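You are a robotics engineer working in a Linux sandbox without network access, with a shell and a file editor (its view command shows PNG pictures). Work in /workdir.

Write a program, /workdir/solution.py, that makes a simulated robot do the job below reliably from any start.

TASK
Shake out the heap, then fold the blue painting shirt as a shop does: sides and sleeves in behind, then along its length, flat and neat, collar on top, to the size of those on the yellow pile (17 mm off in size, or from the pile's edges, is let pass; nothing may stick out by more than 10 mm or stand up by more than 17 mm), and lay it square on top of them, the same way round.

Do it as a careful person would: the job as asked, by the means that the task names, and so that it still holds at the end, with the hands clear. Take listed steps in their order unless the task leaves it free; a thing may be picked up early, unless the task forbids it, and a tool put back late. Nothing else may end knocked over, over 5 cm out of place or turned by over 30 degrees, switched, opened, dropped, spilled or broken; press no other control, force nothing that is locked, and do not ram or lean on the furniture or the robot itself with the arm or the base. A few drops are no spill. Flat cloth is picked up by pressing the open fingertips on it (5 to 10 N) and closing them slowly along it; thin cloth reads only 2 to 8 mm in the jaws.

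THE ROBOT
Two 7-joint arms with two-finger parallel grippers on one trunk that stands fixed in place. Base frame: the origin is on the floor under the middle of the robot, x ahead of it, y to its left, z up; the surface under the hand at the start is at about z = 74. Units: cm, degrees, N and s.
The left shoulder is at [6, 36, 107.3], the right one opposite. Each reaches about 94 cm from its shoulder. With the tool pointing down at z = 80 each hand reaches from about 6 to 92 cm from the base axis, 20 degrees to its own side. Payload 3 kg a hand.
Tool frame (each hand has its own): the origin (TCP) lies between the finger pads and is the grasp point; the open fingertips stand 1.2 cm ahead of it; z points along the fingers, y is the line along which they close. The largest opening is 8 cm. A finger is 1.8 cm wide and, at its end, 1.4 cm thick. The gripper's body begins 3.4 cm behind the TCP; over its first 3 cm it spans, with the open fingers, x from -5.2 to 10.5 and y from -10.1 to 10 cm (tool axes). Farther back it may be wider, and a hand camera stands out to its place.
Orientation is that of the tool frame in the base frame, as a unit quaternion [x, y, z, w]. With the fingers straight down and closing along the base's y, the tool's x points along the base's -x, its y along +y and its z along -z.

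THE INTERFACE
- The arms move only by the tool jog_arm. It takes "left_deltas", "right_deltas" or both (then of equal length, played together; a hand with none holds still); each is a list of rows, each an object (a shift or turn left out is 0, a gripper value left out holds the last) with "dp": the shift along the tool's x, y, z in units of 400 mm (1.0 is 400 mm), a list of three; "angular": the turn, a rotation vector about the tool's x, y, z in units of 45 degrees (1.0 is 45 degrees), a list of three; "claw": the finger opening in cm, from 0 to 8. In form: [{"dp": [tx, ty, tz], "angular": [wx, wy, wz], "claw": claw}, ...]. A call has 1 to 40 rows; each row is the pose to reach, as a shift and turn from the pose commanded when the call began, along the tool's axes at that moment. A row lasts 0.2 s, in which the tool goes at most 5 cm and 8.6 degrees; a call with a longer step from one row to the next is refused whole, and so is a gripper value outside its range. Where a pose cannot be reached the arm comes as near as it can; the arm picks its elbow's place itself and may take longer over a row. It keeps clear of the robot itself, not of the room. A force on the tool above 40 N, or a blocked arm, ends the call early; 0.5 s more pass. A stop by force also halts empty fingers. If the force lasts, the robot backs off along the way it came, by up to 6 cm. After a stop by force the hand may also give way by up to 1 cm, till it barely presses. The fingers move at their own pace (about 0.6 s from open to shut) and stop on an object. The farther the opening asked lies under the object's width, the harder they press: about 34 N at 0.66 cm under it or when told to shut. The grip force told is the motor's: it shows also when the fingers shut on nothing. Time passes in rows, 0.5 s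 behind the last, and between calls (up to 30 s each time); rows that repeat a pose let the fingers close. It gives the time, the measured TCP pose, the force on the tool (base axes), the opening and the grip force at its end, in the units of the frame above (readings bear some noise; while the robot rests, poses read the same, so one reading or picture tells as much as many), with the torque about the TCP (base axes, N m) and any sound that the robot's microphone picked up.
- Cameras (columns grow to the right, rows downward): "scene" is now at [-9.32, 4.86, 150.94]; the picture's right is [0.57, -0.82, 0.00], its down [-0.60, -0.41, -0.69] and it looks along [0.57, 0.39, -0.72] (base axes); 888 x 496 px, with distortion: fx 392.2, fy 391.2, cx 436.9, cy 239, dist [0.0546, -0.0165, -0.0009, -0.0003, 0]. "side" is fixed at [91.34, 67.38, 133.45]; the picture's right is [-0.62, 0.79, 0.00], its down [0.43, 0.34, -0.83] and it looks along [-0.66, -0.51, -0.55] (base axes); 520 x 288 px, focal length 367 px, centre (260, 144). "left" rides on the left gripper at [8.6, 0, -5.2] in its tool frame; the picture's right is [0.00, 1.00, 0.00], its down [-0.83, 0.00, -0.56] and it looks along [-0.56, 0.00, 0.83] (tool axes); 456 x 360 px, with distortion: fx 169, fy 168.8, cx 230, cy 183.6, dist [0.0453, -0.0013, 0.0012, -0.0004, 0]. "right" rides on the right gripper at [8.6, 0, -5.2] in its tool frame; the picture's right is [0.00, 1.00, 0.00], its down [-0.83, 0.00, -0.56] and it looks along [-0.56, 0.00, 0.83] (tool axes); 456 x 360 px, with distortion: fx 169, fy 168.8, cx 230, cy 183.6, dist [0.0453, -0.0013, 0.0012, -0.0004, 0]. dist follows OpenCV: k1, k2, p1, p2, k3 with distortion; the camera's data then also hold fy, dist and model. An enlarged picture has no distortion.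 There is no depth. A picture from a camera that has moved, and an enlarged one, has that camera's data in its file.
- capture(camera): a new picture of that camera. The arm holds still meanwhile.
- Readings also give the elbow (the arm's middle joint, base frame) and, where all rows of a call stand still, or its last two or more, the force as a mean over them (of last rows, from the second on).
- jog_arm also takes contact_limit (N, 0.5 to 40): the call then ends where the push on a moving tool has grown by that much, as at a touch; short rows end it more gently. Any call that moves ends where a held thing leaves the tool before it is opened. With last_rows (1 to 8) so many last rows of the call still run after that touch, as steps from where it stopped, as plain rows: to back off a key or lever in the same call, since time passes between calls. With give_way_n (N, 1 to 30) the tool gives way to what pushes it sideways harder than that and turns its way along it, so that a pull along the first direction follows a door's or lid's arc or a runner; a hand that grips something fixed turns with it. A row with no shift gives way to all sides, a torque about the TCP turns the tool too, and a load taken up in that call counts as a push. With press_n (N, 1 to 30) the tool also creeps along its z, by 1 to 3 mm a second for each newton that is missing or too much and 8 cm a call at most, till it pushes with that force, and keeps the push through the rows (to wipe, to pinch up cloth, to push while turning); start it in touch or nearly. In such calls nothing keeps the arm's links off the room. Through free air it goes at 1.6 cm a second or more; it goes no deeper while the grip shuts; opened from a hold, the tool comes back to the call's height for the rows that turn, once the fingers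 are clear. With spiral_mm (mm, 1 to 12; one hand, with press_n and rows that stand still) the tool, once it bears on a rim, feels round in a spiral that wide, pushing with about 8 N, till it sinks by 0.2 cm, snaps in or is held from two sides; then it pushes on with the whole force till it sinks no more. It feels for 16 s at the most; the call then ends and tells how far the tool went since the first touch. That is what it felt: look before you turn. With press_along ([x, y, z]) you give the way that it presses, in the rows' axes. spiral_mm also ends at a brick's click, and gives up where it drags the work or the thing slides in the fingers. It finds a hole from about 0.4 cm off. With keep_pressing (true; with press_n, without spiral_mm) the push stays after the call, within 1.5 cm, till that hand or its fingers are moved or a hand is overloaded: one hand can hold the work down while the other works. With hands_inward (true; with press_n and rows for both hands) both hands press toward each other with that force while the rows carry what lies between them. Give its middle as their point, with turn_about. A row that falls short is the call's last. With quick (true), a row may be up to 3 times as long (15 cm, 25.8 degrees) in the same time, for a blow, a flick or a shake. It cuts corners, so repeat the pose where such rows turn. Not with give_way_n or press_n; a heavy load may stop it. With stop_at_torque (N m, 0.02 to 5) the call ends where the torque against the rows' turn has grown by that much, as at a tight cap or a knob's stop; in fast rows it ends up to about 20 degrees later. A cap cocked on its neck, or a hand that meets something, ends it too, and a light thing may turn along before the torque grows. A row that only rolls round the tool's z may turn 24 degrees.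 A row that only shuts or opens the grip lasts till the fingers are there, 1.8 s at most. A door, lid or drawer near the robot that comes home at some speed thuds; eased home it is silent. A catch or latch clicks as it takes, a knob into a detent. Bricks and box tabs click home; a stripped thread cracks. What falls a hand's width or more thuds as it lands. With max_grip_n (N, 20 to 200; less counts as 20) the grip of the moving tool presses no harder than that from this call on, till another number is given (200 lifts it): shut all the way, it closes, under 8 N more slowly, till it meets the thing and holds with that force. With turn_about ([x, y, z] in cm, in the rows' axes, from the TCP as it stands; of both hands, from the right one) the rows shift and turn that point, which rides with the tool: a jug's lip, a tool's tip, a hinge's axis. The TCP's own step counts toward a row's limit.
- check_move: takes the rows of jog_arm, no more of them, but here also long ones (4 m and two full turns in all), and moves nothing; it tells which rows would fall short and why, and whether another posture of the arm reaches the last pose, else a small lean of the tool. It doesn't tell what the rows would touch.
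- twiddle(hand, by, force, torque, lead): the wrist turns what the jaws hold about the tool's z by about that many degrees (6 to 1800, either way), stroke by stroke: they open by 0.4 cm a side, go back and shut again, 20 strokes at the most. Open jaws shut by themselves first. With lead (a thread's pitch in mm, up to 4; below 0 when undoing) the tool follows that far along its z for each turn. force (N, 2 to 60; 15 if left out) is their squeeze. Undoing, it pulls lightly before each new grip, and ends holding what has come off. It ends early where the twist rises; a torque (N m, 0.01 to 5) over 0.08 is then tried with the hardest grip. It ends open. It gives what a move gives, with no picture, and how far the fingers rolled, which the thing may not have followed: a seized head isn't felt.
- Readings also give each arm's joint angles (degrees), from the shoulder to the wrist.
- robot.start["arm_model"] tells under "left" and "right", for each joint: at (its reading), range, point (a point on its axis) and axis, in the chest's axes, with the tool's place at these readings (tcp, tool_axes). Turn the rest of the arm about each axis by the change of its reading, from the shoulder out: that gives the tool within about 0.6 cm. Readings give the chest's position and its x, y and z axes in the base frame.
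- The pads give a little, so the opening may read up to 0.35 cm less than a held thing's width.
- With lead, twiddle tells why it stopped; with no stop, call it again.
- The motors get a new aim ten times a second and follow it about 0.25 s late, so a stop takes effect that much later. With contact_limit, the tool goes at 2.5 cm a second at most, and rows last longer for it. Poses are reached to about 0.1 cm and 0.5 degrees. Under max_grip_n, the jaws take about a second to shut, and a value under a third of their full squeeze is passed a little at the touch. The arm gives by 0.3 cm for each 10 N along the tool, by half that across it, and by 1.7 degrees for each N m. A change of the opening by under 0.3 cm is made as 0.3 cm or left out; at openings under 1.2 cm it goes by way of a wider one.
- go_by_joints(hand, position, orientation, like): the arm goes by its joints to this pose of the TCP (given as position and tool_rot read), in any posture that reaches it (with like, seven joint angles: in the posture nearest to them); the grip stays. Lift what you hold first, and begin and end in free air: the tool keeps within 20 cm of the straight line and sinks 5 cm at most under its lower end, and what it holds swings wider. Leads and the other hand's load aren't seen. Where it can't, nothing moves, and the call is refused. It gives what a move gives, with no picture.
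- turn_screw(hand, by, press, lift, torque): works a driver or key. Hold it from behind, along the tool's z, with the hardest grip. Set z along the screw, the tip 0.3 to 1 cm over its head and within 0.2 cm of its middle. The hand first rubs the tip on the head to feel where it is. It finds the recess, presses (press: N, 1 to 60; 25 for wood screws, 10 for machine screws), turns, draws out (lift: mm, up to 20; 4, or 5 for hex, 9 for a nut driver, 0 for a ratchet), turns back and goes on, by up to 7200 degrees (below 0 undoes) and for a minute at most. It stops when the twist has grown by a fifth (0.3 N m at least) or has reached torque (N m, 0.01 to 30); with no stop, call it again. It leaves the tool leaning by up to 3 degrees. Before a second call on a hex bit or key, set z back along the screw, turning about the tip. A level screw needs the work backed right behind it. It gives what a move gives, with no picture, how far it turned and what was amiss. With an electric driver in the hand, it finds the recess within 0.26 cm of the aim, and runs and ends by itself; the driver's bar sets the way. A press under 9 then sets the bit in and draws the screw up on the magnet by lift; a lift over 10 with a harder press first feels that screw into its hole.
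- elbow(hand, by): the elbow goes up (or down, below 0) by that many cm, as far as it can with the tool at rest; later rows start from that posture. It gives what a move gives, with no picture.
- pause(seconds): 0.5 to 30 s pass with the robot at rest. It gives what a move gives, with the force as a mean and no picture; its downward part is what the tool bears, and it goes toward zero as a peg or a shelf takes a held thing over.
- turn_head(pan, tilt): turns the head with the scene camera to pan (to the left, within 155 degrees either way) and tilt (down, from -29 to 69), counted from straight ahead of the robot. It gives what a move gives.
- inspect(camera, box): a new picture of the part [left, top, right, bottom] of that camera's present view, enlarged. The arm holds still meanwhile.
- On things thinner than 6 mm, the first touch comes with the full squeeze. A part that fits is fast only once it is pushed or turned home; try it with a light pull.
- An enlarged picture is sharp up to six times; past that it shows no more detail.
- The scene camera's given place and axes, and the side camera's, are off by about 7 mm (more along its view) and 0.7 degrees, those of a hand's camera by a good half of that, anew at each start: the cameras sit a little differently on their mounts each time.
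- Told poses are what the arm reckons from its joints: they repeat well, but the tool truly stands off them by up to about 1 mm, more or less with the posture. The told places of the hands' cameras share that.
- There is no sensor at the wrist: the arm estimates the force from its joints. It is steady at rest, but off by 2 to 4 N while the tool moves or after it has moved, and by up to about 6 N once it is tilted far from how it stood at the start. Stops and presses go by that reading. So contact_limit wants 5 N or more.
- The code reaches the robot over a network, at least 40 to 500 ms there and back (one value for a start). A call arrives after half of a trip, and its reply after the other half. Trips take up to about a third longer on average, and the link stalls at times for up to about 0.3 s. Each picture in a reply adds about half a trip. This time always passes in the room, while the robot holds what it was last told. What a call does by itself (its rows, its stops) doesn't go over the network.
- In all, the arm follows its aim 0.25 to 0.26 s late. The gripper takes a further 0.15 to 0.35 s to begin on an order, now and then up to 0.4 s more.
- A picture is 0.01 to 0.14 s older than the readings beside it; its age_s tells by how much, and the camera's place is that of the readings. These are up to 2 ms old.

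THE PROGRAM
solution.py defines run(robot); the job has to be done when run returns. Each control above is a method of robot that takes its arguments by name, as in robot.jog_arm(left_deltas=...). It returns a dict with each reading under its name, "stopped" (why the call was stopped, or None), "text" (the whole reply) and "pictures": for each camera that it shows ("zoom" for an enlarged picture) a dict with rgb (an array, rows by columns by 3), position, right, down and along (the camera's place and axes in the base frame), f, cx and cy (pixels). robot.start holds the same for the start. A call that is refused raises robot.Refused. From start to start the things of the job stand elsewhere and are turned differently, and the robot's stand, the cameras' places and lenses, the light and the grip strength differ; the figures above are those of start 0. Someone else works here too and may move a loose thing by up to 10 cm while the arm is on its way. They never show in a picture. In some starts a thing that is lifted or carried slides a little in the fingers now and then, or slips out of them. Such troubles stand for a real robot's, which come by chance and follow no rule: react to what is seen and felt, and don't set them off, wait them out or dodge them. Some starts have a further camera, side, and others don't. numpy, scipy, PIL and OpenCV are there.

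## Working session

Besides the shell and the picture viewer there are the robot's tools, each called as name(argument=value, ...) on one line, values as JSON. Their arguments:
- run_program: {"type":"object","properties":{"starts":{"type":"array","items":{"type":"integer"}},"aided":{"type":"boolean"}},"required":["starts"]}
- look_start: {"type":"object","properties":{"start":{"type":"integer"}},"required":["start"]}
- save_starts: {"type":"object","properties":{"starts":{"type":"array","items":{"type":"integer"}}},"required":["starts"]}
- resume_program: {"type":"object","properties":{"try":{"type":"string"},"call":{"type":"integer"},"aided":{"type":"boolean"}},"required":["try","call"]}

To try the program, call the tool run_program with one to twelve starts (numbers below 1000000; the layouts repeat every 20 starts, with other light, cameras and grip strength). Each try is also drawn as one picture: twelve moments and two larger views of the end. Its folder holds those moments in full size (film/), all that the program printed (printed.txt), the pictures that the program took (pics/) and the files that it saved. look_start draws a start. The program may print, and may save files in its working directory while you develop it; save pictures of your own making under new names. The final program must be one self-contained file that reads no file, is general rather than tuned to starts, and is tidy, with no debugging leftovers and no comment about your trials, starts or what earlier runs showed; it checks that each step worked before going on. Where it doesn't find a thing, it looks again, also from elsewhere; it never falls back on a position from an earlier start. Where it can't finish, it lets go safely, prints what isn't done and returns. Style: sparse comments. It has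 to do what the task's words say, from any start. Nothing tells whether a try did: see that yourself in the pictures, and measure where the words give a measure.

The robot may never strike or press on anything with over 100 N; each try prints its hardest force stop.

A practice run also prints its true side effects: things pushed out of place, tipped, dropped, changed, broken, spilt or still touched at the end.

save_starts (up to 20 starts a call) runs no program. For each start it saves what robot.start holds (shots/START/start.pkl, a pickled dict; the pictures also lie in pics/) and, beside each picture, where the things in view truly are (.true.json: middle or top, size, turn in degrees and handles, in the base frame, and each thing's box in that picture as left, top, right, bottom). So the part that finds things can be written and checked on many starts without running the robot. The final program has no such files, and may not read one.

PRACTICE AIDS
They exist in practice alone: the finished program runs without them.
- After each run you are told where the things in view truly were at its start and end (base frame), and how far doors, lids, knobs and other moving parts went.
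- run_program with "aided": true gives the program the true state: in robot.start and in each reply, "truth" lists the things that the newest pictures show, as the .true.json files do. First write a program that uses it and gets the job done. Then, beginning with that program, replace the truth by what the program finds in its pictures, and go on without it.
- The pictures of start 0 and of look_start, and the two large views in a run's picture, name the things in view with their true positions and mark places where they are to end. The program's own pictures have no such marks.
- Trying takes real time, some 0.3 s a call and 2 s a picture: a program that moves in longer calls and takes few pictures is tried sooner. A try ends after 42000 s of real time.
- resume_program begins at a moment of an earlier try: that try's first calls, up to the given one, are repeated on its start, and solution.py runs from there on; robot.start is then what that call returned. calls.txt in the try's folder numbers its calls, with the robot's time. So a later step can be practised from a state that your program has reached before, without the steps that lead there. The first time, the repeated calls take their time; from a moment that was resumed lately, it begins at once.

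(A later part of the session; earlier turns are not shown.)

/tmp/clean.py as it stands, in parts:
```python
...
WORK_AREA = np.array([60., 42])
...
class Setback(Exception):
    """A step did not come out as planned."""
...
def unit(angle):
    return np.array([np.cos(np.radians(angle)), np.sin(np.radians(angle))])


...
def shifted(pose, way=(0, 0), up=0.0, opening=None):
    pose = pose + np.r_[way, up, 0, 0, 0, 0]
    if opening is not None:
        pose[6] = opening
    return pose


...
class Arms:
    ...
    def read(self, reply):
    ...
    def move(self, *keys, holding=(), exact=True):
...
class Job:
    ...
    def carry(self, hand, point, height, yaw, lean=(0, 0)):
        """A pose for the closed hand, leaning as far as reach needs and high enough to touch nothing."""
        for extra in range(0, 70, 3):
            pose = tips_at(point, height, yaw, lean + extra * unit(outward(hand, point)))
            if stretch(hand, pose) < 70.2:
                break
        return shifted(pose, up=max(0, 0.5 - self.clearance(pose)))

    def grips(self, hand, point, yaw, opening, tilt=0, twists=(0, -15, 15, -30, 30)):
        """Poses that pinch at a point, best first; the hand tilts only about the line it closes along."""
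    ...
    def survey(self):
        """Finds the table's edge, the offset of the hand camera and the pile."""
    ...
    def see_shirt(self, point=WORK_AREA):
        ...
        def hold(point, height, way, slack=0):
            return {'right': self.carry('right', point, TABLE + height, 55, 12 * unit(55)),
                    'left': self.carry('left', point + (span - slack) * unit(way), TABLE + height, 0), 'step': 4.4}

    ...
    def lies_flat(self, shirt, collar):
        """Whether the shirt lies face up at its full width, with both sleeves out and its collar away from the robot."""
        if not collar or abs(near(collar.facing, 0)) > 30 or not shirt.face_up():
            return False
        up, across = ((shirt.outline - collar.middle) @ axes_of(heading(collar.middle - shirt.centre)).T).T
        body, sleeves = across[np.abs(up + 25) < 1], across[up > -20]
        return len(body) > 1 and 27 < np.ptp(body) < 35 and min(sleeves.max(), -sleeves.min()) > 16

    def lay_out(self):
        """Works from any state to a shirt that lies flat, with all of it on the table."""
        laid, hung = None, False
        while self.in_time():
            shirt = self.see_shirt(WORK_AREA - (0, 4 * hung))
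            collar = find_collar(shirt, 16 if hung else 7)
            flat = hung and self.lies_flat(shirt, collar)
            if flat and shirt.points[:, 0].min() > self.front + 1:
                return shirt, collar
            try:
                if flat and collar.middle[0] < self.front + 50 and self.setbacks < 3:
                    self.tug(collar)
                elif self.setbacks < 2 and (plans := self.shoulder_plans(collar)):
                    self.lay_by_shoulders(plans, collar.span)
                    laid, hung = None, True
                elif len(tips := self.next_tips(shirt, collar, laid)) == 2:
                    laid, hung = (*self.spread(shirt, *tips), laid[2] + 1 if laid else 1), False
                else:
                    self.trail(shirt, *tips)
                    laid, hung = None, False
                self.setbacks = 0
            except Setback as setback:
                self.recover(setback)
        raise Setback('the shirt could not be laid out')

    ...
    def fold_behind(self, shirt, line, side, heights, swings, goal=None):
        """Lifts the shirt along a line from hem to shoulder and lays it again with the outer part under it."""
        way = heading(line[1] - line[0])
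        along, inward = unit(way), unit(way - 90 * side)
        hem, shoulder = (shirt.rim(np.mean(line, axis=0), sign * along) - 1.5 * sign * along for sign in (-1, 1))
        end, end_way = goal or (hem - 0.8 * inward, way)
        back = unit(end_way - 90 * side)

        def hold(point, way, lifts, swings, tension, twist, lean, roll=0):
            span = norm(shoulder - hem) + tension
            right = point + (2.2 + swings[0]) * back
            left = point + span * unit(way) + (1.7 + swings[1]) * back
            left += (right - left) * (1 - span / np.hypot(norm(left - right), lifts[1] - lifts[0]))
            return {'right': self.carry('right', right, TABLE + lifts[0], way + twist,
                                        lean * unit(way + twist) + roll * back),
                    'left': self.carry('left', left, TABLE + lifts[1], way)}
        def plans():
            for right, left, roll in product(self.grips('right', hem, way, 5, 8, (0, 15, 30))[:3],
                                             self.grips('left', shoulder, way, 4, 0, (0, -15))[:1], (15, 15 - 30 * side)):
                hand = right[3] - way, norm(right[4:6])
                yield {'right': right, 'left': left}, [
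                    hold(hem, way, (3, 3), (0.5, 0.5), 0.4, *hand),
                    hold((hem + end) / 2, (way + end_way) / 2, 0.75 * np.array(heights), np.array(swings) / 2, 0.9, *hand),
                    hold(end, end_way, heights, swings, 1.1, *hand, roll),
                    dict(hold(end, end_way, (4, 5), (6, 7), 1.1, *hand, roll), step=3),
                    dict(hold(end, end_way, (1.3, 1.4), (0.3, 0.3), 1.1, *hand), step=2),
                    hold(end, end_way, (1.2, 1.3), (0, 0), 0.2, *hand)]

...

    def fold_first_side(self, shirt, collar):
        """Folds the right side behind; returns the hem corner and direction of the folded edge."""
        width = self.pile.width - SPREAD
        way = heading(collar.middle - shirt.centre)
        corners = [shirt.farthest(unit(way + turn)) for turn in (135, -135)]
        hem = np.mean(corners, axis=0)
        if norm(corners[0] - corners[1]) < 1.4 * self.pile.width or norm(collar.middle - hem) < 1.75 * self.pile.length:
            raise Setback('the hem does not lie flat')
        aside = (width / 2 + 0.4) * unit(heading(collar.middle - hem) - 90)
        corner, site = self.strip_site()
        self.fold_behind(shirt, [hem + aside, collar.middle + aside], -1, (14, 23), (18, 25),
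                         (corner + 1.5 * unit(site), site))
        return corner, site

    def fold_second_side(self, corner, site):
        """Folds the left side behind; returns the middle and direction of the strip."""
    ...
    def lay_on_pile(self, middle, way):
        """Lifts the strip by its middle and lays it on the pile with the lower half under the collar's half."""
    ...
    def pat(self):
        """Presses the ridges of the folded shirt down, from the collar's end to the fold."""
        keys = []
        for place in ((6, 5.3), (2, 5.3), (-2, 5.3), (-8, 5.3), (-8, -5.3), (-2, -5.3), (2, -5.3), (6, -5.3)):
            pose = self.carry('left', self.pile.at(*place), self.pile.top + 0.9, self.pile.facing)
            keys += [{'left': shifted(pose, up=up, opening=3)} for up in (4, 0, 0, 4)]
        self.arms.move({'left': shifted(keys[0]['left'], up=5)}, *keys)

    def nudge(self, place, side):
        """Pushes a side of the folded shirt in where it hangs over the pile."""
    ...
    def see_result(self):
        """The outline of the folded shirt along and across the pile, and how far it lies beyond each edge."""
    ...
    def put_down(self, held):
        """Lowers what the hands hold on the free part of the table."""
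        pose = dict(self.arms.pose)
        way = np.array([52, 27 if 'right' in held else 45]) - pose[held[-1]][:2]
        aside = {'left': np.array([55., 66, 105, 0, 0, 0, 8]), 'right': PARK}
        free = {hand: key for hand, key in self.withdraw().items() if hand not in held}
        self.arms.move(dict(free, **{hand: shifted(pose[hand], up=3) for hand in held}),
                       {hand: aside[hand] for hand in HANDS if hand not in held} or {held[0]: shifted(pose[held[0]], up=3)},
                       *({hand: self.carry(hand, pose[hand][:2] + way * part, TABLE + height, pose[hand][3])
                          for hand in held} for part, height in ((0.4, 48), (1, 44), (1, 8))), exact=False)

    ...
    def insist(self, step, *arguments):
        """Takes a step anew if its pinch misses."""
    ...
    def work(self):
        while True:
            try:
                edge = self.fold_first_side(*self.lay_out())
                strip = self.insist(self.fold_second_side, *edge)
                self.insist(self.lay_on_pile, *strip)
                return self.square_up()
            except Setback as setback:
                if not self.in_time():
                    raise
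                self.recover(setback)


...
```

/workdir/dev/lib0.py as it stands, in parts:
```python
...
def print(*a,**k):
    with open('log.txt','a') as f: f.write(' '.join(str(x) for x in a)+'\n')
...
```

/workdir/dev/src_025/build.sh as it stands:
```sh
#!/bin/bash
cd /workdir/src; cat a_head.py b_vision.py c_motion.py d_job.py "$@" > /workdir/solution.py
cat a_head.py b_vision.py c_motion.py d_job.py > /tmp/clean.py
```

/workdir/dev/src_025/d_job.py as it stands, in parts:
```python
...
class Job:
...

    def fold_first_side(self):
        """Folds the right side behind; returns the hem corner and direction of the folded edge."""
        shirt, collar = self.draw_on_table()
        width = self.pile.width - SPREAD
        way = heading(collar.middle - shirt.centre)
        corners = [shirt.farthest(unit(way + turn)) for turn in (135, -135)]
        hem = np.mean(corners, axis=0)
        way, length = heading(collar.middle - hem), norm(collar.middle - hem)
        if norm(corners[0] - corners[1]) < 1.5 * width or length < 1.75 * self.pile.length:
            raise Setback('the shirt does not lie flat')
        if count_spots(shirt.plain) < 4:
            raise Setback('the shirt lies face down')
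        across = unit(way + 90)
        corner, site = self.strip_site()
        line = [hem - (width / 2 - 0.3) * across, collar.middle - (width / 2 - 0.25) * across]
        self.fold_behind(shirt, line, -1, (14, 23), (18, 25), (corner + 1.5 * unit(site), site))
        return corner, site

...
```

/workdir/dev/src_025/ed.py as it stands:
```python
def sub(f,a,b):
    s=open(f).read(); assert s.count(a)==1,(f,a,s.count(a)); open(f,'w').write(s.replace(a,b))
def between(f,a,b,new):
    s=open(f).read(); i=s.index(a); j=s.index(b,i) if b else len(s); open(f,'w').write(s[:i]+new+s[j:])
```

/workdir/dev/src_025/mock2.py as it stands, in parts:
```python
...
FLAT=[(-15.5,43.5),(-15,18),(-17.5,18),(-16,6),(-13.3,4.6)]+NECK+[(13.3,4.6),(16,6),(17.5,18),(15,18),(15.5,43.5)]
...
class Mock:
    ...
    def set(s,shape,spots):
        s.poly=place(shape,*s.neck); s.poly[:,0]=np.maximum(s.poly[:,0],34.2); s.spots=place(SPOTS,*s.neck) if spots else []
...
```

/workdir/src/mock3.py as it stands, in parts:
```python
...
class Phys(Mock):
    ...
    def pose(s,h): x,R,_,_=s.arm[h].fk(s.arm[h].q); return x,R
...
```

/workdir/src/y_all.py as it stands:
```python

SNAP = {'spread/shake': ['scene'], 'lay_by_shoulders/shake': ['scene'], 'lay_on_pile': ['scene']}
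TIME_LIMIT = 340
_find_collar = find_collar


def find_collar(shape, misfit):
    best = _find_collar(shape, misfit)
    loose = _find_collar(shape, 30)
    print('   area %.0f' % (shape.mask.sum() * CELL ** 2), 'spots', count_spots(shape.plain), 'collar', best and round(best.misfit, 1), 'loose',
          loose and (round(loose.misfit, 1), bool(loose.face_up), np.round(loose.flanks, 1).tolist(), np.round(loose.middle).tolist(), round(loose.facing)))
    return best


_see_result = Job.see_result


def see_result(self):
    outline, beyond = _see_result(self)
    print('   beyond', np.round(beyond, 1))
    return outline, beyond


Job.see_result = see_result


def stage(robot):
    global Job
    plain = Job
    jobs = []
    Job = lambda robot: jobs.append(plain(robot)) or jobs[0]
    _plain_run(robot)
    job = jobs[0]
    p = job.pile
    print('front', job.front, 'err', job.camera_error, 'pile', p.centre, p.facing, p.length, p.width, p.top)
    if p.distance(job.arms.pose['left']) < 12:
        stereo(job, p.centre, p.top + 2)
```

```bash
cd /workdir/src; cat > tf.py <<'E'
"""Kinematic check of the folding on all layouts with the scripted mock."""
import sys,os; os.environ['OPENBLAS_NUM_THREADS']='1'
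from mock2 import *
import traceback
for k in sys.argv[2:]:
    g={}; exec(compile(open('/tmp/clean.py').read(),'solution.py','exec'),g); m=Mock(int(k),verbose='v' in sys.argv[1]); j=g['Job'](m)
    try:
        j.survey(); y=np.clip(j.pile.hull[:,0,1].max()+5,22,29)
        m.neck=(np.array([83.,y+11.5]),-3); m.set(FLAT,True); sh=j.see_shirt(); c=g['find_collar'](sh,16)
        e=j.fold_first_side(sh,c); s=j.fold_second_side(*e); j.lay_on_pile(*s)
        for side in (1,-1): j.nudge(6,side)
        j.pat(); print(k,'ok',np.round(e[0],1),e[1],'t',round(m.t),'checks',m.checks,np.round(j.see_result()[1],1))
    except Exception: print(k,traceback.format_exc()[-500:])
    [print('    ',w[:200]) for w in m.warn if not w.startswith('GAP') or float(w.split()[-1])<-1]
E
(python3 tf.py x 0 1 2 3 4 5 6 7 8 9 > /tmp/ta.txt 2>&1 &); python3 tf.py x 10 11 12 13 14 15 16 17 18 19 > /tmp/tb.txt 2>&1; sleep 8; cat /tmp/ta.txt /tmp/tb.txt
```

```text
0 ok [36.8 24.2] 0 t 117 checks 4 [ 0.2 -0.6 -0.5  0.3]
     check fold_behind {} gap -3.2
     SHORT fold_second_side/fold_behind/release {'right': (0.5, 0.4, 2, [77.0, 85.0, -18.0, 30.0, -6.0, 53.0, 67.0])}
     GAP fold_second_side/fold_behind/release -1.5
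     GAP lay_on_pile/see_pile/look -1.2
     GAP pat -3.2
1 ok [36.8 20.5] 0 t 116 checks 3 [-0.1 -0.1 -0.4 -0.2]
     GAP fold_second_side/fold_behind -1.9
     GAP nudge -5.1
     GAP pat -4.4
     GAP pat -1.5
2 ok [36.8 20. ] 0 t 117 checks 3 [ 0.1 -0.2 -0.6 -0.2]
     GAP fold_second_side/fold_behind -1.3
     GAP nudge -6.3
     GAP pat -7.1
     GAP pat -4.9
3 ok [36.8 20. ] 0 t 116 checks 4 [ 0.1 -0.2 -0.6 -0.2]
     GAP fold_second_side/fold_behind -1.5
     check lay_on_pile {'left': (0.9, 2.2, 10, [6.0, 34.0, 19.0, 144.0, 8.0, -33.0, -82.0])} gap 5.3
     GAP nudge -4.9
     GAP pat -5.6
     GAP pat -2.7
4 ok [36.8 20. ] 0 t 117 checks 4 [ 0.2 -0.2 -0.7 -0.2]
     GAP fold_second_side/fold_behind -1.4
     check lay_on_pile {'left': (3.2, 9.3, 10, [62.0, 28.0, -15.0, 159.0, 15.0, -33.0, -51.0]), 'right': (2.0, 5.4, 10, [62.0, 30.0, -12.0, 152.0, 14.0, -33.0, -54.0])} gap 5.2
     GAP nudge -1.9
     GAP pat -5.6
     untwist right
5 ok [36.8 20. ] 0 t 116 checks 4 [ 0.2 -0.2 -0.6 -0.2]
     GAP fold_second_side/fold_behind -1.7
     check lay_on_pile {'left': (1.1, 2.8, 10, [21.0, 32.0, 7.0, 144.0, 10.0, -33.0, -71.0])} gap 5.3
     GAP nudge -4.3
     GAP pat -5.6
     GAP pat -2.0
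6 ok [36.8 20. ] 0 t 117 checks 4 [ 0.2 -0.2 -0.7 -0.2]
     GAP fold_second_side/fold_behind -1.5
     check lay_on_pile {'left': (3.7, 11.3, 10, [16.0, 29.0, 20.0, 158.0, 8.0, -33.0, -78.0])} gap 7.5
     GAP nudge -2.3
     GAP pat -5.6
     GAP pat -2.0
     untwist right
7 ok [36.8 20. ] 0 t 117 checks 4 [ 0.2 -0.2 -0.6 -0.2]
     GAP fold_second_side/fold_behind -1.6
     check lay_on_pile {'right': (0.5, 1.2, 11, [17.0, 34.0, 16.0, 142.0, 10.0, -33.0, -79.0])} gap 7.2
     GAP nudge -3.1
     GAP pat -5.6
     GAP pat -1.2
8 ok [36.8 23.2] 0 t 117 checks 4 [ 0.1 -0.2 -0.5 -0.2]
     check fold_behind {} gap -3.0
     GAP fold_second_side/fold_behind/release -1.7
     GAP lay_on_pile/see_pile/look -1.1
     GAP nudge -4.4
     GAP pat -6.2
     GAP pat -3.9
9 ok [36.8 21.8] 0 t 117 checks 3 [ 0.  -0.2 -0.4 -0.2]
     GAP fold_second_side/fold_behind -1.9
     GAP fold_second_side/fold_behind/release -1.1
     GAP nudge -6.1
     GAP pat -5.6
     GAP pat -3.8
10 ok [36.8 20. ] 0 t 116 checks 4 [ 0.1 -0.2 -0.7 -0.2]
     GAP fold_second_side/fold_behind -1.5
     check lay_on_pile {'left': (0.9, 2.4, 10, [35.0, 32.0, -2.0, 145.0, 11.0, -33.0, -63.0])} gap 5.3
     GAP nudge -3.8
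     GAP pat -5.6
     GAP pat -1.6
11 ok [36.8 20. ] 0 t 117 checks 3 [-0.  -0.1 -0.4 -0.2]
     GAP fold_second_side/fold_behind -1.7
     GAP nudge -3.7
     GAP pat -4.4
12 ok [36.8 20. ] 0 t 117 checks 4 [ 0.2 -0.2 -0.7 -0.2]
     GAP fold_second_side/fold_behind -1.5
     check lay_on_pile {'left': (3.6, 10.7, 10, [33.0, 28.0, 8.0, 157.0, 10.0, -33.0, -69.0])} gap 7.5
     GAP pat -5.6
     untwist right
13 ok [36.8 23. ] 0 t 117 checks 3 [-0.  -0.2 -0.5 -0.2]
     GAP fold_second_side/fold_behind -3.0
     GAP fold_second_side/fold_behind/release -1.7
     GAP lay_on_pile/see_pile/look -1.1
     GAP nudge -6.3
     GAP pat -7.1
     GAP pat -4.8
14 ok [36.8 20. ] 0 t 117 checks 4 [ 0.2 -0.2 -0.7 -0.2]
     GAP fold_second_side/fold_behind -1.6
     check lay_on_pile {'left': (0.5, 1.3, 10, [28.0, 33.0, 6.0, 142.0, 10.0, -33.0, -70.0])} gap 6.0
     GAP nudge -4.6
     GAP pat -5.6
     GAP pat -2.0
15 ok [36.8 20. ] 0 t 116 checks 3 [ 0.1 -0.1 -0.5 -0.1]
     GAP fold_second_side/fold_behind -1.5
     GAP nudge -2.6
     GAP pat -4.4
16 ok [36.8 20. ] 0 t 116 checks 4 [ 0.2 -0.2 -0.7 -0.2]
     GAP fold_second_side/fold_behind -1.5
     check lay_on_pile {'left': (3.0, 8.5, 10, [13.0, 30.0, 17.0, 153.0, 8.0, -33.0, -77.0])} gap 5.3
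     GAP nudge -3.0
     GAP pat -5.6
     GAP pat -2.1
17 ok [37.5 21.5] 2 t 116 checks 4 [ 0.2 -0.2 -0.5 -0.2]
     check fold_behind {} gap -3.3
     GAP fold_second_side/fold_behind/release -1.7
     GAP lay_on_pile/see_pile/look -1.2
     GAP pat -4.4
18 ok [36.8 21.5] 0 t 116 checks 5 [ 0.2 -0.2 -0.7 -0.2]
     check fold_behind {} gap -3.1
     GAP fold_second_side/fold_behind -1.1
     GAP fold_second_side/fold_behind/release -1.5
     GAP lay_on_pile/see_pile/look -1.1
     check lay_on_pile {'left': (0.9, 2.3, 10, [-18.0, 38.0, 39.0, 148.0, 8.0, -33.0, -102.0])} gap 5.2
     GAP nudge -4.7
     GAP pat -5.6
     GAP pat -3.7
19 ok [36.8 20. ] 0 t 117 checks 3 [-0.  -0.2 -0.4 -0.2]
     GAP fold_second_side/fold_behind -1.5
     GAP nudge -6.2
     GAP pat -4.4
     GAP pat -2.4
     untwist right
```

```bash
cd /workdir/src; python3 - <<'E'
from ed import *
f='d_job.py'
sub(f,"""                return shirt, collar
            try:""","""                return
            try:""")
sub(f,'''    def fold_first_side(self, shirt, collar):
        """Folds the right side behind; returns the hem corner and direction of the folded edge."""
''','''    def fold_first_side(self):
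        """Folds the right side behind; returns the hem corner and direction of the folded edge."""
        shirt = self.see_shirt(WORK_AREA - (0, 4))
        collar = find_collar(shirt, 20)
        if not collar:
            raise Setback('the collar does not lie flat')
''')
sub(f,"                edge = self.fold_first_side(*self.lay_out())\n","                self.lay_out()\n                edge = self.insist(self.fold_first_side)\n")
sub(f,'''"""Whether the shirt lies face up at its full width, with both sleeves out and its collar away from the robot."""''','''"""Whether the shirt lies face up at its full width, with both sleeves out and its collar ahead."""''')
sub(f,"""            for right, left, roll in product(self.grips('right', hem, way, 5, 8, (0, 15, 30))[:3],
                                             self.grips('left', shoulder, way, 4, 0, (0, -15))[:1], (15, 15 - 30 * side)):
""","""            rights = self.grips('right', hem, way, 5, 8, (0, 15, 30))[:3]
            lefts = self.grips('left', shoulder, way, 4, 0, (0, -15))[:1]
            for right, left, roll in product(rights, lefts, (15, 15 - 30 * side)):
""")
sub(f,"""                    hold((hem + end) / 2, (way + end_way) / 2, 0.75 * np.array(heights), np.array(swings) / 2, 0.9, *hand),
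""","""                    hold((hem + end) / 2, (way + end_way) / 2, 0.75 * heights, swings / 2, 0.9, *hand),
""")
sub(f,"""        back = unit(end_way - 90 * side)
""","""        back, heights, swings = unit(end_way - 90 * side), np.array(heights), np.array(swings)
""")
between(f,"        self.arms.move(dict(free, **","                       *({hand: self.carry(hand, pose[hand][:2] + way","""        raised = {hand: shifted(pose[hand], up=3) for hand in held}
        self.arms.move({**free, **raised}, {**aside, **raised},
""")
sub('tf.py',"e=j.fold_first_side(sh,c)","e=j.fold_first_side()")
E
./build.sh z_dev.py y_all.py; python3 tf.py x 16 19 | grep -v GAP; awk 'length>120{print FILENAME": "FNR": "length}' /tmp/clean.py; sed -n '/def put_down/,/def in_time/p' d_job.py
```

```text
16 ok [36.8 20. ] 0 t 118 checks 4 [ 0.2 -0.2 -0.7 -0.2]
     check lay_on_pile {'left': (3.0, 8.5, 10, [13.0, 30.0, 17.0, 153.0, 8.0, -33.0, -77.0])} gap 5.3
19 ok [36.8 20. ] 0 t 118 checks 3 [-0.  -0.2 -0.4 -0.2]
     untwist right
    def put_down(self, held):
        """Lowers what the hands hold on the free part of the table."""
        pose = dict(self.arms.pose)
        way = np.array([52, 27 if 'right' in held else 45]) - pose[held[-1]][:2]
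        aside = {'left': np.array([55., 66, 105, 0, 0, 0, 8]), 'right': PARK}
        free = {hand: key for hand, key in self.withdraw().items() if hand not in held}
        raised = {hand: shifted(pose[hand], up=3) for hand in held}
        self.arms.move({**free, **raised}, {**aside, **raised},
                       *({hand: self.carry(hand, pose[hand][:2] + way * part, TABLE + height, pose[hand][3])
                          for hand in held} for part, height in ((0.4, 48), (1, 44), (1, 8))), exact=False)

    def let_go(self):
        held = [hand for hand in HANDS if self.arms.holds(hand)]
        if any(self.arms.pose[hand][2] > self.surface(self.arms.pose[hand]) + 6 for hand in held):
            with suppress(Setback):
                self.put_down(held)
        low = [hand for hand, pose in self.arms.pose.items() if pose[6] == 0 or pose[2] < self.surface(pose, 5) + 6]
        with suppress(Setback):
            self.arms.release(low)

    def in_time(self):
```

run_program(starts=[16,18,19,3], aided=true)

```text
start 16: the program ran to its end; ended at 357 s after 116 calls; force stops 0; side effects: none; picture: runs/026_start16/film.png
truly, at the start (base frame, cm): blue painting shirt middle [56.6, 37.8, 77.0], its own corners (two of the hem, then the upper outer ends) [[63.7, 38.6, 74.2], [58.2, 37.9, 74.1], [53.0, 47.9, 74.1], [62.6, 30.2, 74.1]], the middle of its top edge [48.0, 40.4, 74.4], 20% lying open; folded yellow painting shirt middle [57.8, 6.7, 77.1], turned -93.0 degrees; folded yellow painting shirt middle [58.8, 6.6, 75.0], turned -96.0 degrees; orange paint pan middle [54.0, -19.5, 74.7], turned -89.0 degrees; teal paint pan middle [60.5, -19.5, 74.7], turned -86.0 degrees; brown paint pan middle [67.0, -19.5, 74.7],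 turned -92.0 degrees; beige paint pan middle [54.0, -24.7, 74.7], turned -87.0 degrees; pink paint pan middle [60.5, -24.7, 74.7], turned -93.0 degrees
truly, at the end (base frame, cm): blue painting shirt middle [56.9, 7.3, 79.4], its own corners (two of the hem, then the upper outer ends) [[65.8, 10.1, 78.5], [62.7, 4.3, 78.9], [62.4, 10.0, 79.6], [62.5, 1.1, 79.7]], the middle of its top edge [68.4, 7.6, 78.3], 28% lying open; grey paint pan middle [60.5, -29.9, 74.7], turned -91.0 degrees; pink paint pan middle [60.5, -24.7, 74.7], turned -93.0 degrees; blue paint pan middle [54.0, -29.9, 74.7], turned -94.0 degrees; beige paint pan middle [54.0, -24.7, 74.7], turned -87.0 degrees; black paint pan middle [67.0, -29.9, 74.7], turned -88.0 degrees; yellow paint pan middle [67.0, -24.7, 74.7], turned -90.0 degrees; teal paint pan middle [60.5, -19.5, 74.7], turned -86.0 degrees; orange paint pan middle [54.0, -19.5, 74.7], turned -89.0 degrees; folded yellow painting shirt middle [57.8, 6.7, 77.1], turned -93.0 degrees; brown paint pan middle [67.0, -19.5, 74.7], turned -92.0 degrees; red paint pan middle [73.5, -29.9, 74.7], turned -94.0 degrees; green paint pan middle [73.5, -24.7, 74.7], turned -87.0 degrees; folded yellow painting shirt middle [58.8, 6.6, 75.0], turned -96.0 degrees; purple paint pan middle [73.5, -19.5, 74.7], turned -89.0 degrees; keeper bar middle [54.0, -47.5, 75.3], turned -90.0 degrees
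[-11,8,25] 
  #101 snap scene
#102 t=328.9 r=5426 lay_on_pile | l [48.8,11.8,81.0] w0.72 F[2,2,0] q[63,-142,33] | r [48.4,2.6,81.0] w0.67 F[-1,1,3] q[-20,21,-27] 
  #103 snap scene
#104 t=331.2 r=5508 lay_on_pile | l [44.8,12.0,89.9] w3.02 F[0,1,0] q[84,-128,24] | r [44.4,2.7,90.1] w2.98 F[-2,0,2] q[-35,41,-18] 
  #105 snap scene
#106 t=336.4 r=5521 square_up/see_result/see_result/look | l [64.2,6.8,102.4] w7.97 F[0,2,1] q[57,-24,91] | r [60.0,-28.0,99.9] w7.97 F[0,2,0] q[-72,17,53] 
#107 t=339.6 r=5528 go_by_joints | l [64.3,6.8,102.4] w7.97 F[0,2,0] q[56,-25,91] | r [60.0,-28.0,100.0] w7.97 F[0,1,-2] q[6,0,51] 
  #108 inspect left square_up/see_result/see_result/look
     truth corners=[[46.1,-0.2,78.9],[67.0,-2.1,78.2],[67.9,15.8,78.4],[47.5,15.3,80.4]] own_corners=[[65.7,9.8,78.9],[62.3,4.3,80.0],[62.4,9.5,80.0],[62.3,1.0,80.4]] neck=[67.5,7.3,78.3] top_z=82.1
   beyond [ 0.1  0.1  0.5 -0.8]
#109 t=349.0 r=5722 square_up/pat | l [63.4,1.1,80.3] w3.02 F[-1,2,4] q[45,-48,51] | r [60.0,-28.0,100.0] w7.97 F[-1,0,0] q[6,0,51] 
#110 t=350.0 r=5747 square_up/pat | l [63.5,1.2,83.8] w3.02 F[0,2,0] q[47,-45,53] | r [60.0,-28.0,100.0] w7.97 F[0,0,0] q[6,0,51] 
#111 t=351.9 r=5760 square_up/see_result/see_result/look | l [64.0,6.7,102.4] w7.99 F[0,2,0] q[56,-24,91] | r [60.0,-28.0,100.0] w7.97 F[0,1,0] q[6,-1,51] 
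  #112 inspect left square_up/see_result/see_result/look
     truth corners=[[46.0,-0.1,78.8],[67.5,-2.2,78.6],[68.1,16.3,78.1],[47.5,15.9,79.9]] own_corners=[[65.8,10.1,78.5],[62.7,4.3,78.9],[62.4,10.0,79.6],[62.5,1.1,79.7]] neck=[68.4,7.6,78.3] top_z=81.3
   beyond [ 0.5  0.3  0.2 -1.1]
The folded shirt lies on the pile.
front 34.39999999999996 err [0.44008356 0.46781043] pile [57.73961364  6.77882053] -3.1377563 23.397525394408085 19.5086271729869 77.99
#113 t=354.1 r=5766 stereo | l [65.8,0.9,102.6] w7.99 F[-1,4,0] q[54,-29,93] | r [60.0,-27.9,100.0] w7.97 F[0,2,0] q[6,0,51] 
  #114 inspect left stereo
     truth corners=[[46.0,-0.1,78.8],[67.5,-2.2,78.6],[68.1,16.3,78.1],[47.5,15.9,79.9]] own_corners=[[65.8,10.1,78.5],[62.7,4.3,78.9],[62.4,10.0,79.6],[62.5,1.1,79.7]] neck=[68.4,7.6,78.3] top_z=81.3
#115 t=356.1 r=5772 stereo | l [65.7,12.7,102.7] w7.99 F[-1,1,0] q[58,-26,86] | r [60.0,-28.1,99.9] w7.97 F[0,1,-1] q[6,-1,51] 
  #116 inspect left stereo
     truth corners=[[46.0,-0.1,78.8],[67.5,-2.2,78.6],[68.1,16.3,78.1],[47.5,15.9,79.9]] own_corners=[[65.8,10.1,78.5],[62.7,4.3,78.9],[62.4,10.0,79.6],[62.5,1.1,79.7]] neck=[68.4,7.6,78.3] top_z=81.3

start 18: the program ran to its end; ended at 188 s after 64 calls; force stops 0; side effects: none; picture: runs/026_start18/film.png
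truly, at the start (base frame, cm): blue painting shirt middle [56.6, 37.7, 77.0], its own corners (two of the hem, then the upper outer ends) [[63.7, 38.5, 74.2], [58.2, 37.9, 74.1], [53.0, 47.9, 74.1], [62.6, 30.2, 74.1]], the middle of its top edge [48.0, 40.4, 74.4], 20% lying open; folded yellow painting shirt middle [61.0, 8.0, 77.1], turned -101.0 degrees; folded yellow painting shirt middle [62.0, 7.8, 75.0], turned -103.0 degrees; orange paint pan middle [54.0, -19.5, 74.7], turned -89.0 degrees; teal paint pan middle [60.5, -19.5, 74.7], turned -86.0 degrees; brown paint pan middle [67.0, -19.5, 74.7], turned -92.0 degrees; purple paint pan middle [73.5, -19.5, 74.7], turned -89.0 degrees; beige paint pan middle [54.0, -24.7, 74.7], turned -87.0 degrees; pink paint pan middle [60.5, -24.7, 74.7], turned -93.0 degrees; yellow paint pan middle [67.0, -24.7, 74.7], turned -90.0 degrees; green paint pan middle [73.5, -24.7, 74.7], turned -87.0 degrees; blue paint pan middle [54.0, -29.9, 74.7], turned -94.0 degrees; grey paint pan middle [60.5, -29.9, 74.7], turned -91.0 degrees
truly, at the end (base frame, cm): blue painting shirt middle [62.7, 34.8, 74.6], its own corners (two of the hem, then the upper outer ends) [[38.6, 45.9, 75.1], [45.3, 26.4, 74.2], [69.0, 17.4, 76.5], [68.0, 56.5, 74.1]], the middle of its top edge [81.0, 36.0, 74.2], 80% lying open; grey paint pan middle [60.5, -29.9, 74.7], turned -91.0 degrees; pink paint pan middle [60.5, -24.7, 74.7], turned -93.0 degrees; blue paint pan middle [54.0, -29.9, 74.7], turned -94.0 degrees; beige paint pan middle [54.0, -24.7, 74.7], turned -87.0 degrees; black paint pan middle [67.0, -29.9, 74.7], turned -88.0 degrees; yellow paint pan middle [67.0, -24.7, 74.7], turned -90.0 degrees; teal paint pan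 middle [60.5, -19.5, 74.7], turned -86.0 degrees; orange paint pan middle [54.0, -19.5, 74.7], turned -89.0 degrees; brown paint pan middle [67.0, -19.5, 74.7], turned -92.0 degrees; red paint pan middle [73.5, -29.9, 74.7], turned -94.0 degrees; green paint pan middle [73.5, -24.7, 74.7], turned -87.0 degrees; purple paint pan middle [73.5, -19.5, 74.7], turned -89.0 degrees; keeper bar middle [54.0, -47.5, 75.3], turned -90.0 degrees; walnut palette block middle [66.5, -47.5, 75.9], turned -90.0 degrees; bar rest middle [54.0, -47.5, 74.4], turned -90.0 degrees
.99 F[0,0,-2] q[-18,2,52] 
  #62 inspect left see_shirt/look
     truth corners=[[38.2,46.0,74.2],[44.1,21.1,75.0],[82.8,30.8,74.2],[68.1,57.2,74.4]] own_corners=[[38.6,45.9,75.1],[45.3,26.4,74.2],[69.0,17.4,76.5],[68.0,56.5,74.1]] neck=[81.0,36.0,74.2] top_z=77.3
   area 1234 spots 14 collar 2.0 loose (np.float64(2.0), True, [8.3, 8.2], [83.0, 36.0], 1)
#63 t=187.6 r=3383 fold_first_side/see_shirt/look | l [66.4,38.0,114.2] w7.97 F[-1,-1,1] q[-32,10,103] | r [60.0,-28.0,100.0] w7.99 F[0,0,-2] q[-18,2,52] 
  #64 inspect left fold_first_side/see_shirt/look
     truth corners=[[38.2,46.0,74.2],[44.1,21.1,75.0],[82.8,30.8,74.2],[68.1,57.2,74.4]] own_corners=[[38.6,45.9,75.1],[45.3,26.4,74.2],[69.0,17.4,76.5],[68.0,56.5,74.1]] neck=[81.0,36.0,74.2] top_z=77.3
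   area 1231 spots 15 collar 1.7 loose (np.float64(1.7), True, [8.3, 8.1], [83.0, 36.0], 1)
Trying again, as the hem does not lie flat.
Traceback (most recent call last):
  File "solution.py", line 988, in work
    edge = self.insist(self.fold_first_side)
  File "solution.py", line 979, in insist
    return step(*arguments)
  File "solution.py", line 834, in fold_first_side
    raise Setback('the hem does not lie flat')
<run_path>.Setback: the hem does not lie flat

During handling of the above exception, another exception occurred:

Traceback (most recent call last):
  File "solution.py", line 1064, in run
    stage(Logged(robot))
    ~~~~~^^^^^^^^^^^^^^^
  File "solution.py", line 1122, in stage
    _plain_run(robot)
    ~~~~~~~~~~^^^^^^^
  File "solution.py", line 1002, in run
    job.work()
    ~~~~~~~~^^
  File "solution.py", line 995, in work
    self.recover(setback)
    ~~~~~~~~~~~~^^^^^^^^^
  File "solution.py", line 973, in recover
    self.let_go()
    ~~~~~~~~~~~^^
  File "solution.py", line 965, in let_go
    self.arms.release(low)
    ~~~~~~~~~~~~~~~~~^^^^^
  File "solution.py", line 448, in release
    self.move(low, *({hand: shifted(low[hand], sweep * part, up) for hand in hands}
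    ~~~~~~~~~^^^^^^^^^^^^^^^^^^^^^^^^^^^^^^^^^^^^^^^^^^^^^^^^^^^^^^^^^^^^^^^^^^^^^^
  File "solution.py", line 397, in move
    paths = self.trace(keys)
  File "solution.py", line 359, in trace
    count = max(int(max(norm(end[:3] - path[-1][:3]) / step, turn_between(path[-1], end) / turn)) + 1
ValueError: max() iterable argument is empty

start 19: the program ran to its end; ended at 170 s after 61 calls; force stops 0; side effects: none; picture: runs/026_start19/film.png
truly, at the start (base frame, cm): blue painting shirt middle [58.4, 40.3, 77.0], its own corners (two of the hem, then the upper outer ends) [[51.3, 39.5, 74.2], [56.8, 40.1, 74.1], [62.0, 30.1, 74.1], [52.4, 47.8, 74.1]], the middle of its top edge [67.0, 37.6, 74.4], 20% lying open; folded yellow painting shirt middle [64.8, 0.6, 77.1], turned -101.0 degrees; folded yellow painting shirt middle [65.8, 0.5, 75.0], turned -104.0 degrees; orange paint pan middle [54.0, -19.5, 74.7], turned -89.0 degrees; teal paint pan middle [60.5, -19.5, 74.7], turned -86.0 degrees; beige paint pan middle [54.0, -24.7, 74.7], turned -87.0 degrees; brown paint pan middle [67.0, -19.5, 74.7], turned -92.0 degrees; pink paint pan middle [60.5, -24.7, 74.7], turned -93.0 degrees
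truly, at the end (base frame, cm): blue painting shirt middle [58.3, 32.3, 74.7], its own corners (two of the hem, then the upper outer ends) [[35.3, 43.1, 74.9], [36.9, 24.2, 74.2], [69.4, 31.1, 74.1], [67.6, 53.5, 75.4]], the middle of its top edge [77.1, 29.7, 74.2], 76% lying open; grey paint pan middle [60.5, -29.9, 74.7], turned -91.0 degrees; pink paint pan middle [60.5, -24.7, 74.7], turned -93.0 degrees; blue paint pan middle [54.0, -29.9, 74.7], turned -94.0 degrees; beige paint pan middle [54.0, -24.7, 74.7], turned -87.0 degrees; black paint pan middle [67.0, -29.9, 74.7], turned -88.0 degrees; yellow paint pan middle [67.0, -24.7, 74.7], turned -90.0 degrees; teal paint pan middle [60.5, -19.5, 74.7], turned -86.0 degrees; orange paint pan middle [54.0, -19.5, 74.7], turned -89.0 degrees; brown paint pan middle [67.0, -19.5, 74.7], turned -92.0 degrees; red paint pan middle [73.5, -29.9, 74.7], turned -94.0 degrees; green paint pan middle [73.5, -24.7, 74.7], turned -87.0 degrees; purple paint pan middle [73.5, -19.5, 74.7], turned -89.0 degrees; keeper bar middle [54.0, -47.5, 75.3], turned -90.0 degrees; walnut palette block middle [66.5, -47.5, 75.9], turned -90.0 degrees; bar rest middle [54.0, -47.5, 74.4], turned -90.0 degrees
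de/fold_behind/pinch | l [80.0,26.8,75.5] w0.32 F[1,-4,11] q[1,-1,47] | r [44.0,26.2,75.5] w0.38 F[-1,-4,10] q[-1,-10,38] 
#58 t=163.5 r=2815 fold_first_side/fold_behind | l [74.2,21.8,75.9] w0.30 F[1,-1,1] q[2,-2,41] | r [38.1,22.2,76.0] w0.38 F[1,0,2] q[-2,-10,31] 
#59 t=165.7 r=2863 fold_first_side/fold_behind/release | l [74.2,19.2,83.8] w3.48 F[0,-2,0] q[2,-2,48] | r [38.0,19.4,84.0] w3.48 F[-3,0,1] q[-2,-10,35] 
#60 t=169.5 r=2871 fold_second_side/see_shirt/look | l [66.1,32.0,114.2] w7.99 F[-1,-1,0] q[0,1,101] | r [60.2,-27.8,100.0] w7.94 F[0,-2,0] q[-15,2,51] 
  #61 inspect left fold_second_side/see_shirt/look
     truth corners=[[35.2,44.2,75.2],[37.3,19.5,75.8],[78.3,24.2,74.2],[67.6,53.6,74.6]] own_corners=[[35.3,43.1,74.9],[36.9,24.2,74.2],[69.4,31.1,74.1],[67.6,53.5,75.4]] neck=[77.1,29.7,74.2] top_z=77.4
Trying again, as the first side is not folded in.
Traceback (most recent call last):
  File "solution.py", line 989, in work
    strip = self.insist(self.fold_second_side, *edge)
  File "solution.py", line 979, in insist
    return step(*arguments)
  File "solution.py", line 848, in fold_second_side
    raise Setback('the first side is not folded in')
<run_path>.Setback: the first side is not folded in

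During handling of the above exception, another exception occurred:

Traceback (most recent call last):
  File "solution.py", line 1064, in run
    stage(Logged(robot))
    ~~~~~^^^^^^^^^^^^^^^
  File "solution.py", line 1122, in stage
    _plain_run(robot)
    ~~~~~~~~~~^^^^^^^
  File "solution.py", line 1002, in run
    job.work()
    ~~~~~~~~^^
  File "solution.py", line 995, in work
    self.recover(setback)
    ~~~~~~~~~~~~^^^^^^^^^
  File "solution.py", line 973, in recover
    self.let_go()
    ~~~~~~~~~~~^^
  File "solution.py", line 965, in let_go
    self.arms.release(low)
    ~~~~~~~~~~~~~~~~~^^^^^
  File "solution.py", line 448, in release
    self.move(low, *({hand: shifted(low[hand], sweep * part, up) for hand in hands}
    ~~~~~~~~~^^^^^^^^^^^^^^^^^^^^^^^^^^^^^^^^^^^^^^^^^^^^^^^^^^^^^^^^^^^^^^^^^^^^^^
  File "solution.py", line 397, in move
    paths = self.trace(keys)
  File "solution.py", line 359, in trace
    count = max(int(max(norm(end[:3] - path[-1][:3]) / step, turn_between(path[-1], end) / turn)) + 1
ValueError: max() iterable argument is empty

start 3: the program ran to its end; ended at 354 s after 109 calls; force stops 0; side effects: none; picture: runs/026_start3/film.png
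truly, at the start (base frame, cm): blue painting shirt middle [58.4, 40.3, 77.0], its own corners (two of the hem, then the upper outer ends) [[51.3, 39.5, 74.2], [56.8, 40.1, 74.1], [62.0, 30.1, 74.1], [52.4, 47.8, 74.1]], the middle of its top edge [67.0, 37.6, 74.4], 20% lying open; folded yellow painting shirt middle [64.2, 7.7, 77.1], turned -92.0 degrees; folded yellow painting shirt middle [65.2, 7.8, 75.0], turned -95.0 degrees; orange paint pan middle [54.0, -19.5, 74.7], turned -89.0 degrees; teal paint pan middle [60.5, -19.5, 74.7], turned -86.0 degrees; brown paint pan middle [67.0, -19.5, 74.7], turned -92.0 degrees; beige paint pan middle [54.0, -24.7, 74.7], turned -87.0 degrees; pink paint pan middle [60.5, -24.7, 74.7], turned -93.0 degrees; purple paint pan middle [73.5, -19.5, 74.7], turned -89.0 degrees; yellow paint pan middle [67.0, -24.7, 74.7], turned -90.0 degrees; green paint pan middle [73.5, -24.7, 74.7], turned -87.0 degrees; blue paint pan middle [54.0, -29.9, 74.7], turned -94.0 degrees; grey paint pan middle [60.5, -29.9, 74.7], turned -91.0 degrees
truly, at the end (base frame, cm): blue painting shirt middle [50.1, 45.5, 74.6], its own corners (two of the hem, then the upper outer ends) [[71.4, 60.8, 74.2], [66.5, 31.8, 74.2], [40.7, 22.6, 76.6], [39.6, 69.7, 76.1]], the middle of its top edge [46.6, 46.1, 74.7], 76% lying open; grey paint pan middle [60.5, -29.9, 74.7], turned -91.0 degrees; pink paint pan middle [60.5, -24.7, 74.7], turned -93.0 degrees; blue paint pan middle [54.0, -29.9, 74.7], turned -94.0 degrees; beige paint pan middle [54.0, -24.7, 74.7], turned -87.0 degrees; black paint pan middle [67.0, -29.9, 74.7], turned -88.0 degrees; yellow paint pan middle [67.0, -24.7, 74.7], turned -90.0 degrees; teal paint pan middle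 [60.5, -19.5, 74.7], turned -86.0 degrees; orange paint pan middle [54.0, -19.5, 74.7], turned -89.0 degrees; brown paint pan middle [67.0, -19.5, 74.7], turned -92.0 degrees; red paint pan middle [73.5, -29.9, 74.7], turned -94.0 degrees; green paint pan middle [73.5, -24.7, 74.7], turned -87.0 degrees; purple paint pan middle [73.5, -19.5, 74.7], turned -89.0 degrees; keeper bar middle [54.0, -47.5, 75.3], turned -90.0 degrees; walnut palette block middle [66.5, -47.5, 75.9], turned -90.0 degrees; bar rest middle [54.0, -47.5, 74.4], turned -90.0 degrees
 caught nothing.
#103 t=339.8 r=5506 recover/let_go/release | l [69.6,58.4,83.2] w3.99 F[0,-2,-1] q[27,-25,46] | r [60.0,-28.0,100.0] w7.96 F[1,1,1] q[1,0,51] 
#104 t=342.7 r=5513 see_shirt/look | l [66.4,42.0,114.2] w8.00 F[2,-4,1] q[33,-13,103] | r [60.0,-28.0,100.0] w7.96 F[0,1,1] q[1,0,52] 
  #105 inspect left see_shirt/look
     truth corners=[[39.2,69.6,75.4],[39.3,21.2,74.5],[66.7,29.2,75.4],[71.4,60.8,74.2]] own_corners=[[71.4,60.8,74.2],[66.5,31.8,74.2],[40.7,22.6,76.6],[39.6,69.7,76.1]] neck=[46.6,46.1,74.7] top_z=76.6
   area 1155 spots 0 collar None loose None
#107 t=347.3 r=5523 trail/descend | l [55.6,39.4,77.1] w3.51 F[-1,-2,0] q[24,-34,22] | r [60.0,-28.0,100.0] w7.96 F[1,0,1] q[1,0,52] 
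#108 t=350.8 r=5574 trail/pinch | l [55.6,39.4,75.4] w0.00 F[-2,-1,7] q[22,-36,20] | r [60.0,-28.0,100.0] w7.96 F[1,0,1] q[1,0,52] 
Trying again, as a pinch caught nothing.
#109 t=354.0 r=5624 recover/let_go/release | l [55.6,39.4,83.2] w3.99 F[2,-1,-1] q[32,-24,28] | r [60.0,-27.9,100.0] w7.96 F[1,0,1] q[1,0,52] 
Not done: the shirt could not be laid out.
Traceback (most recent call last):
  File "solution.py", line 1002, in run
    job.work()
    ~~~~~~~~^^
  File "solution.py", line 987, in work
    self.lay_out()
    ~~~~~~~~~~~~^^
  File "solution.py", line 759, in lay_out
    raise Setback('the shirt could not be laid out')
<run_path>.Setback: the shirt could not be laid out

During handling of the above exception, another exception occurred:

Traceback (most recent call last):
  File "solution.py", line 1064, in run
    stage(Logged(robot))
    ~~~~~^^^^^^^^^^^^^^^
  File "solution.py", line 1122, in stage
    _plain_run(robot)
    ~~~~~~~~~~^^^^^^^
  File "solution.py", line 1006, in run
    job.let_go()
    ~~~~~~~~~~^^
  File "solution.py", line 965, in let_go
    self.arms.release(low)
    ~~~~~~~~~~~~~~~~~^^^^^
  File "solution.py", line 448, in release
    self.move(low, *({hand: shifted(low[hand], sweep * part, up) for hand in hands}
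    ~~~~~~~~~^^^^^^^^^^^^^^^^^^^^^^^^^^^^^^^^^^^^^^^^^^^^^^^^^^^^^^^^^^^^^^^^^^^^^^
  File "solution.py", line 397, in move
    paths = self.trace(keys)
  File "solution.py", line 359, in trace
    count = max(int(max(norm(end[:3] - path[-1][:3]) / step, turn_between(path[-1], end) / turn)) + 1
ValueError: max() iterable argument is empty
```

```bash
cd /workdir/src; python3 seq.py 'inspect.*(see_shirt)' 026_start16 026_start18 026_start19 026_start3; grep -hE "Trying|area" ../runs/026_start{16,3}/printed.txt | cut -c1-150
```

```text
   area 312 spots 6 collar None loose (np.float64(17.9), False, [3.6, 7.1], [48.0, 38.0], -171)
Trying again, as the left hand has no hold of the cloth.
   area 312 spots 6 collar None loose (np.float64(20.7), False, [7.2, 5.6], [51.0, 31.0], -128)
   area 601 spots 0 collar None loose (np.float64(10.9), False, [4.2, 3.3], [43.0, 63.0], -231)
   area 1092 spots 6 collar None loose None
   area 720 spots 0 collar None loose (np.float64(20.8), False, [3.8, 8.1], [46.0, 69.0], -270)
   area 1010 spots 13 collar 1.4 loose (np.float64(1.4), True, [8.2, 8.2], [61.0, 32.0], -45)
   area 1220 spots 14 collar 1.4 loose (np.float64(1.4), True, [8.2, 8.1], [73.0, 34.0], 1)
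   area 1363 spots 12 collar 2.2 loose (np.float64(2.2), True, [8.2, 8.2], [84.0, 34.0], 1)
   area 1364 spots 11 collar 2.0 loose (np.float64(2.0), True, [8.2, 8.2], [84.0, 34.0], 1)
   area 295 spots 7 collar None loose (np.float64(16.7), False, [7.2, 7.6], [66.0, 43.0], 30)
Trying again, as a pinch caught nothing.
   area 292 spots 6 collar None loose (np.float64(22.5), False, [6.5, 7.6], [61.0, 47.0], 61)
Trying again, as a pinch caught nothing.
   area 301 spots 5 collar None loose (np.float64(19.6), False, [5.8, 8.1], [62.0, 47.0], 55)
   area 612 spots 9 collar None loose (np.float64(29.3), False, [6.9, 8.2], [47.0, 56.0], -258)
   area 807 spots 0 collar None loose None
   area 580 spots 8 collar 6.4 loose (np.float64(6.4), False, [7.1, 8.1], [36.0, 45.0], -184)
Trying again, as a pinch caught nothing.
   area 580 spots 8 collar None loose (np.float64(15.7), False, [7.0, 6.1], [42.0, 58.0], -225)
   area 1119 spots 14 collar None loose None
   area 659 spots 0 collar None loose (np.float64(9.4), True, [8.2, 8.2], [61.0, 52.0], 3)
   area 1163 spots 0 collar None loose None
Trying again, as a pinch caught nothing.
   area 1155 spots 0 collar None loose None
Trying again, as a pinch caught nothing.
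   area 1155 spots 0 collar None loose None
Trying again, as a pinch caught nothing.
```

View /workdir/dev/v.jpg

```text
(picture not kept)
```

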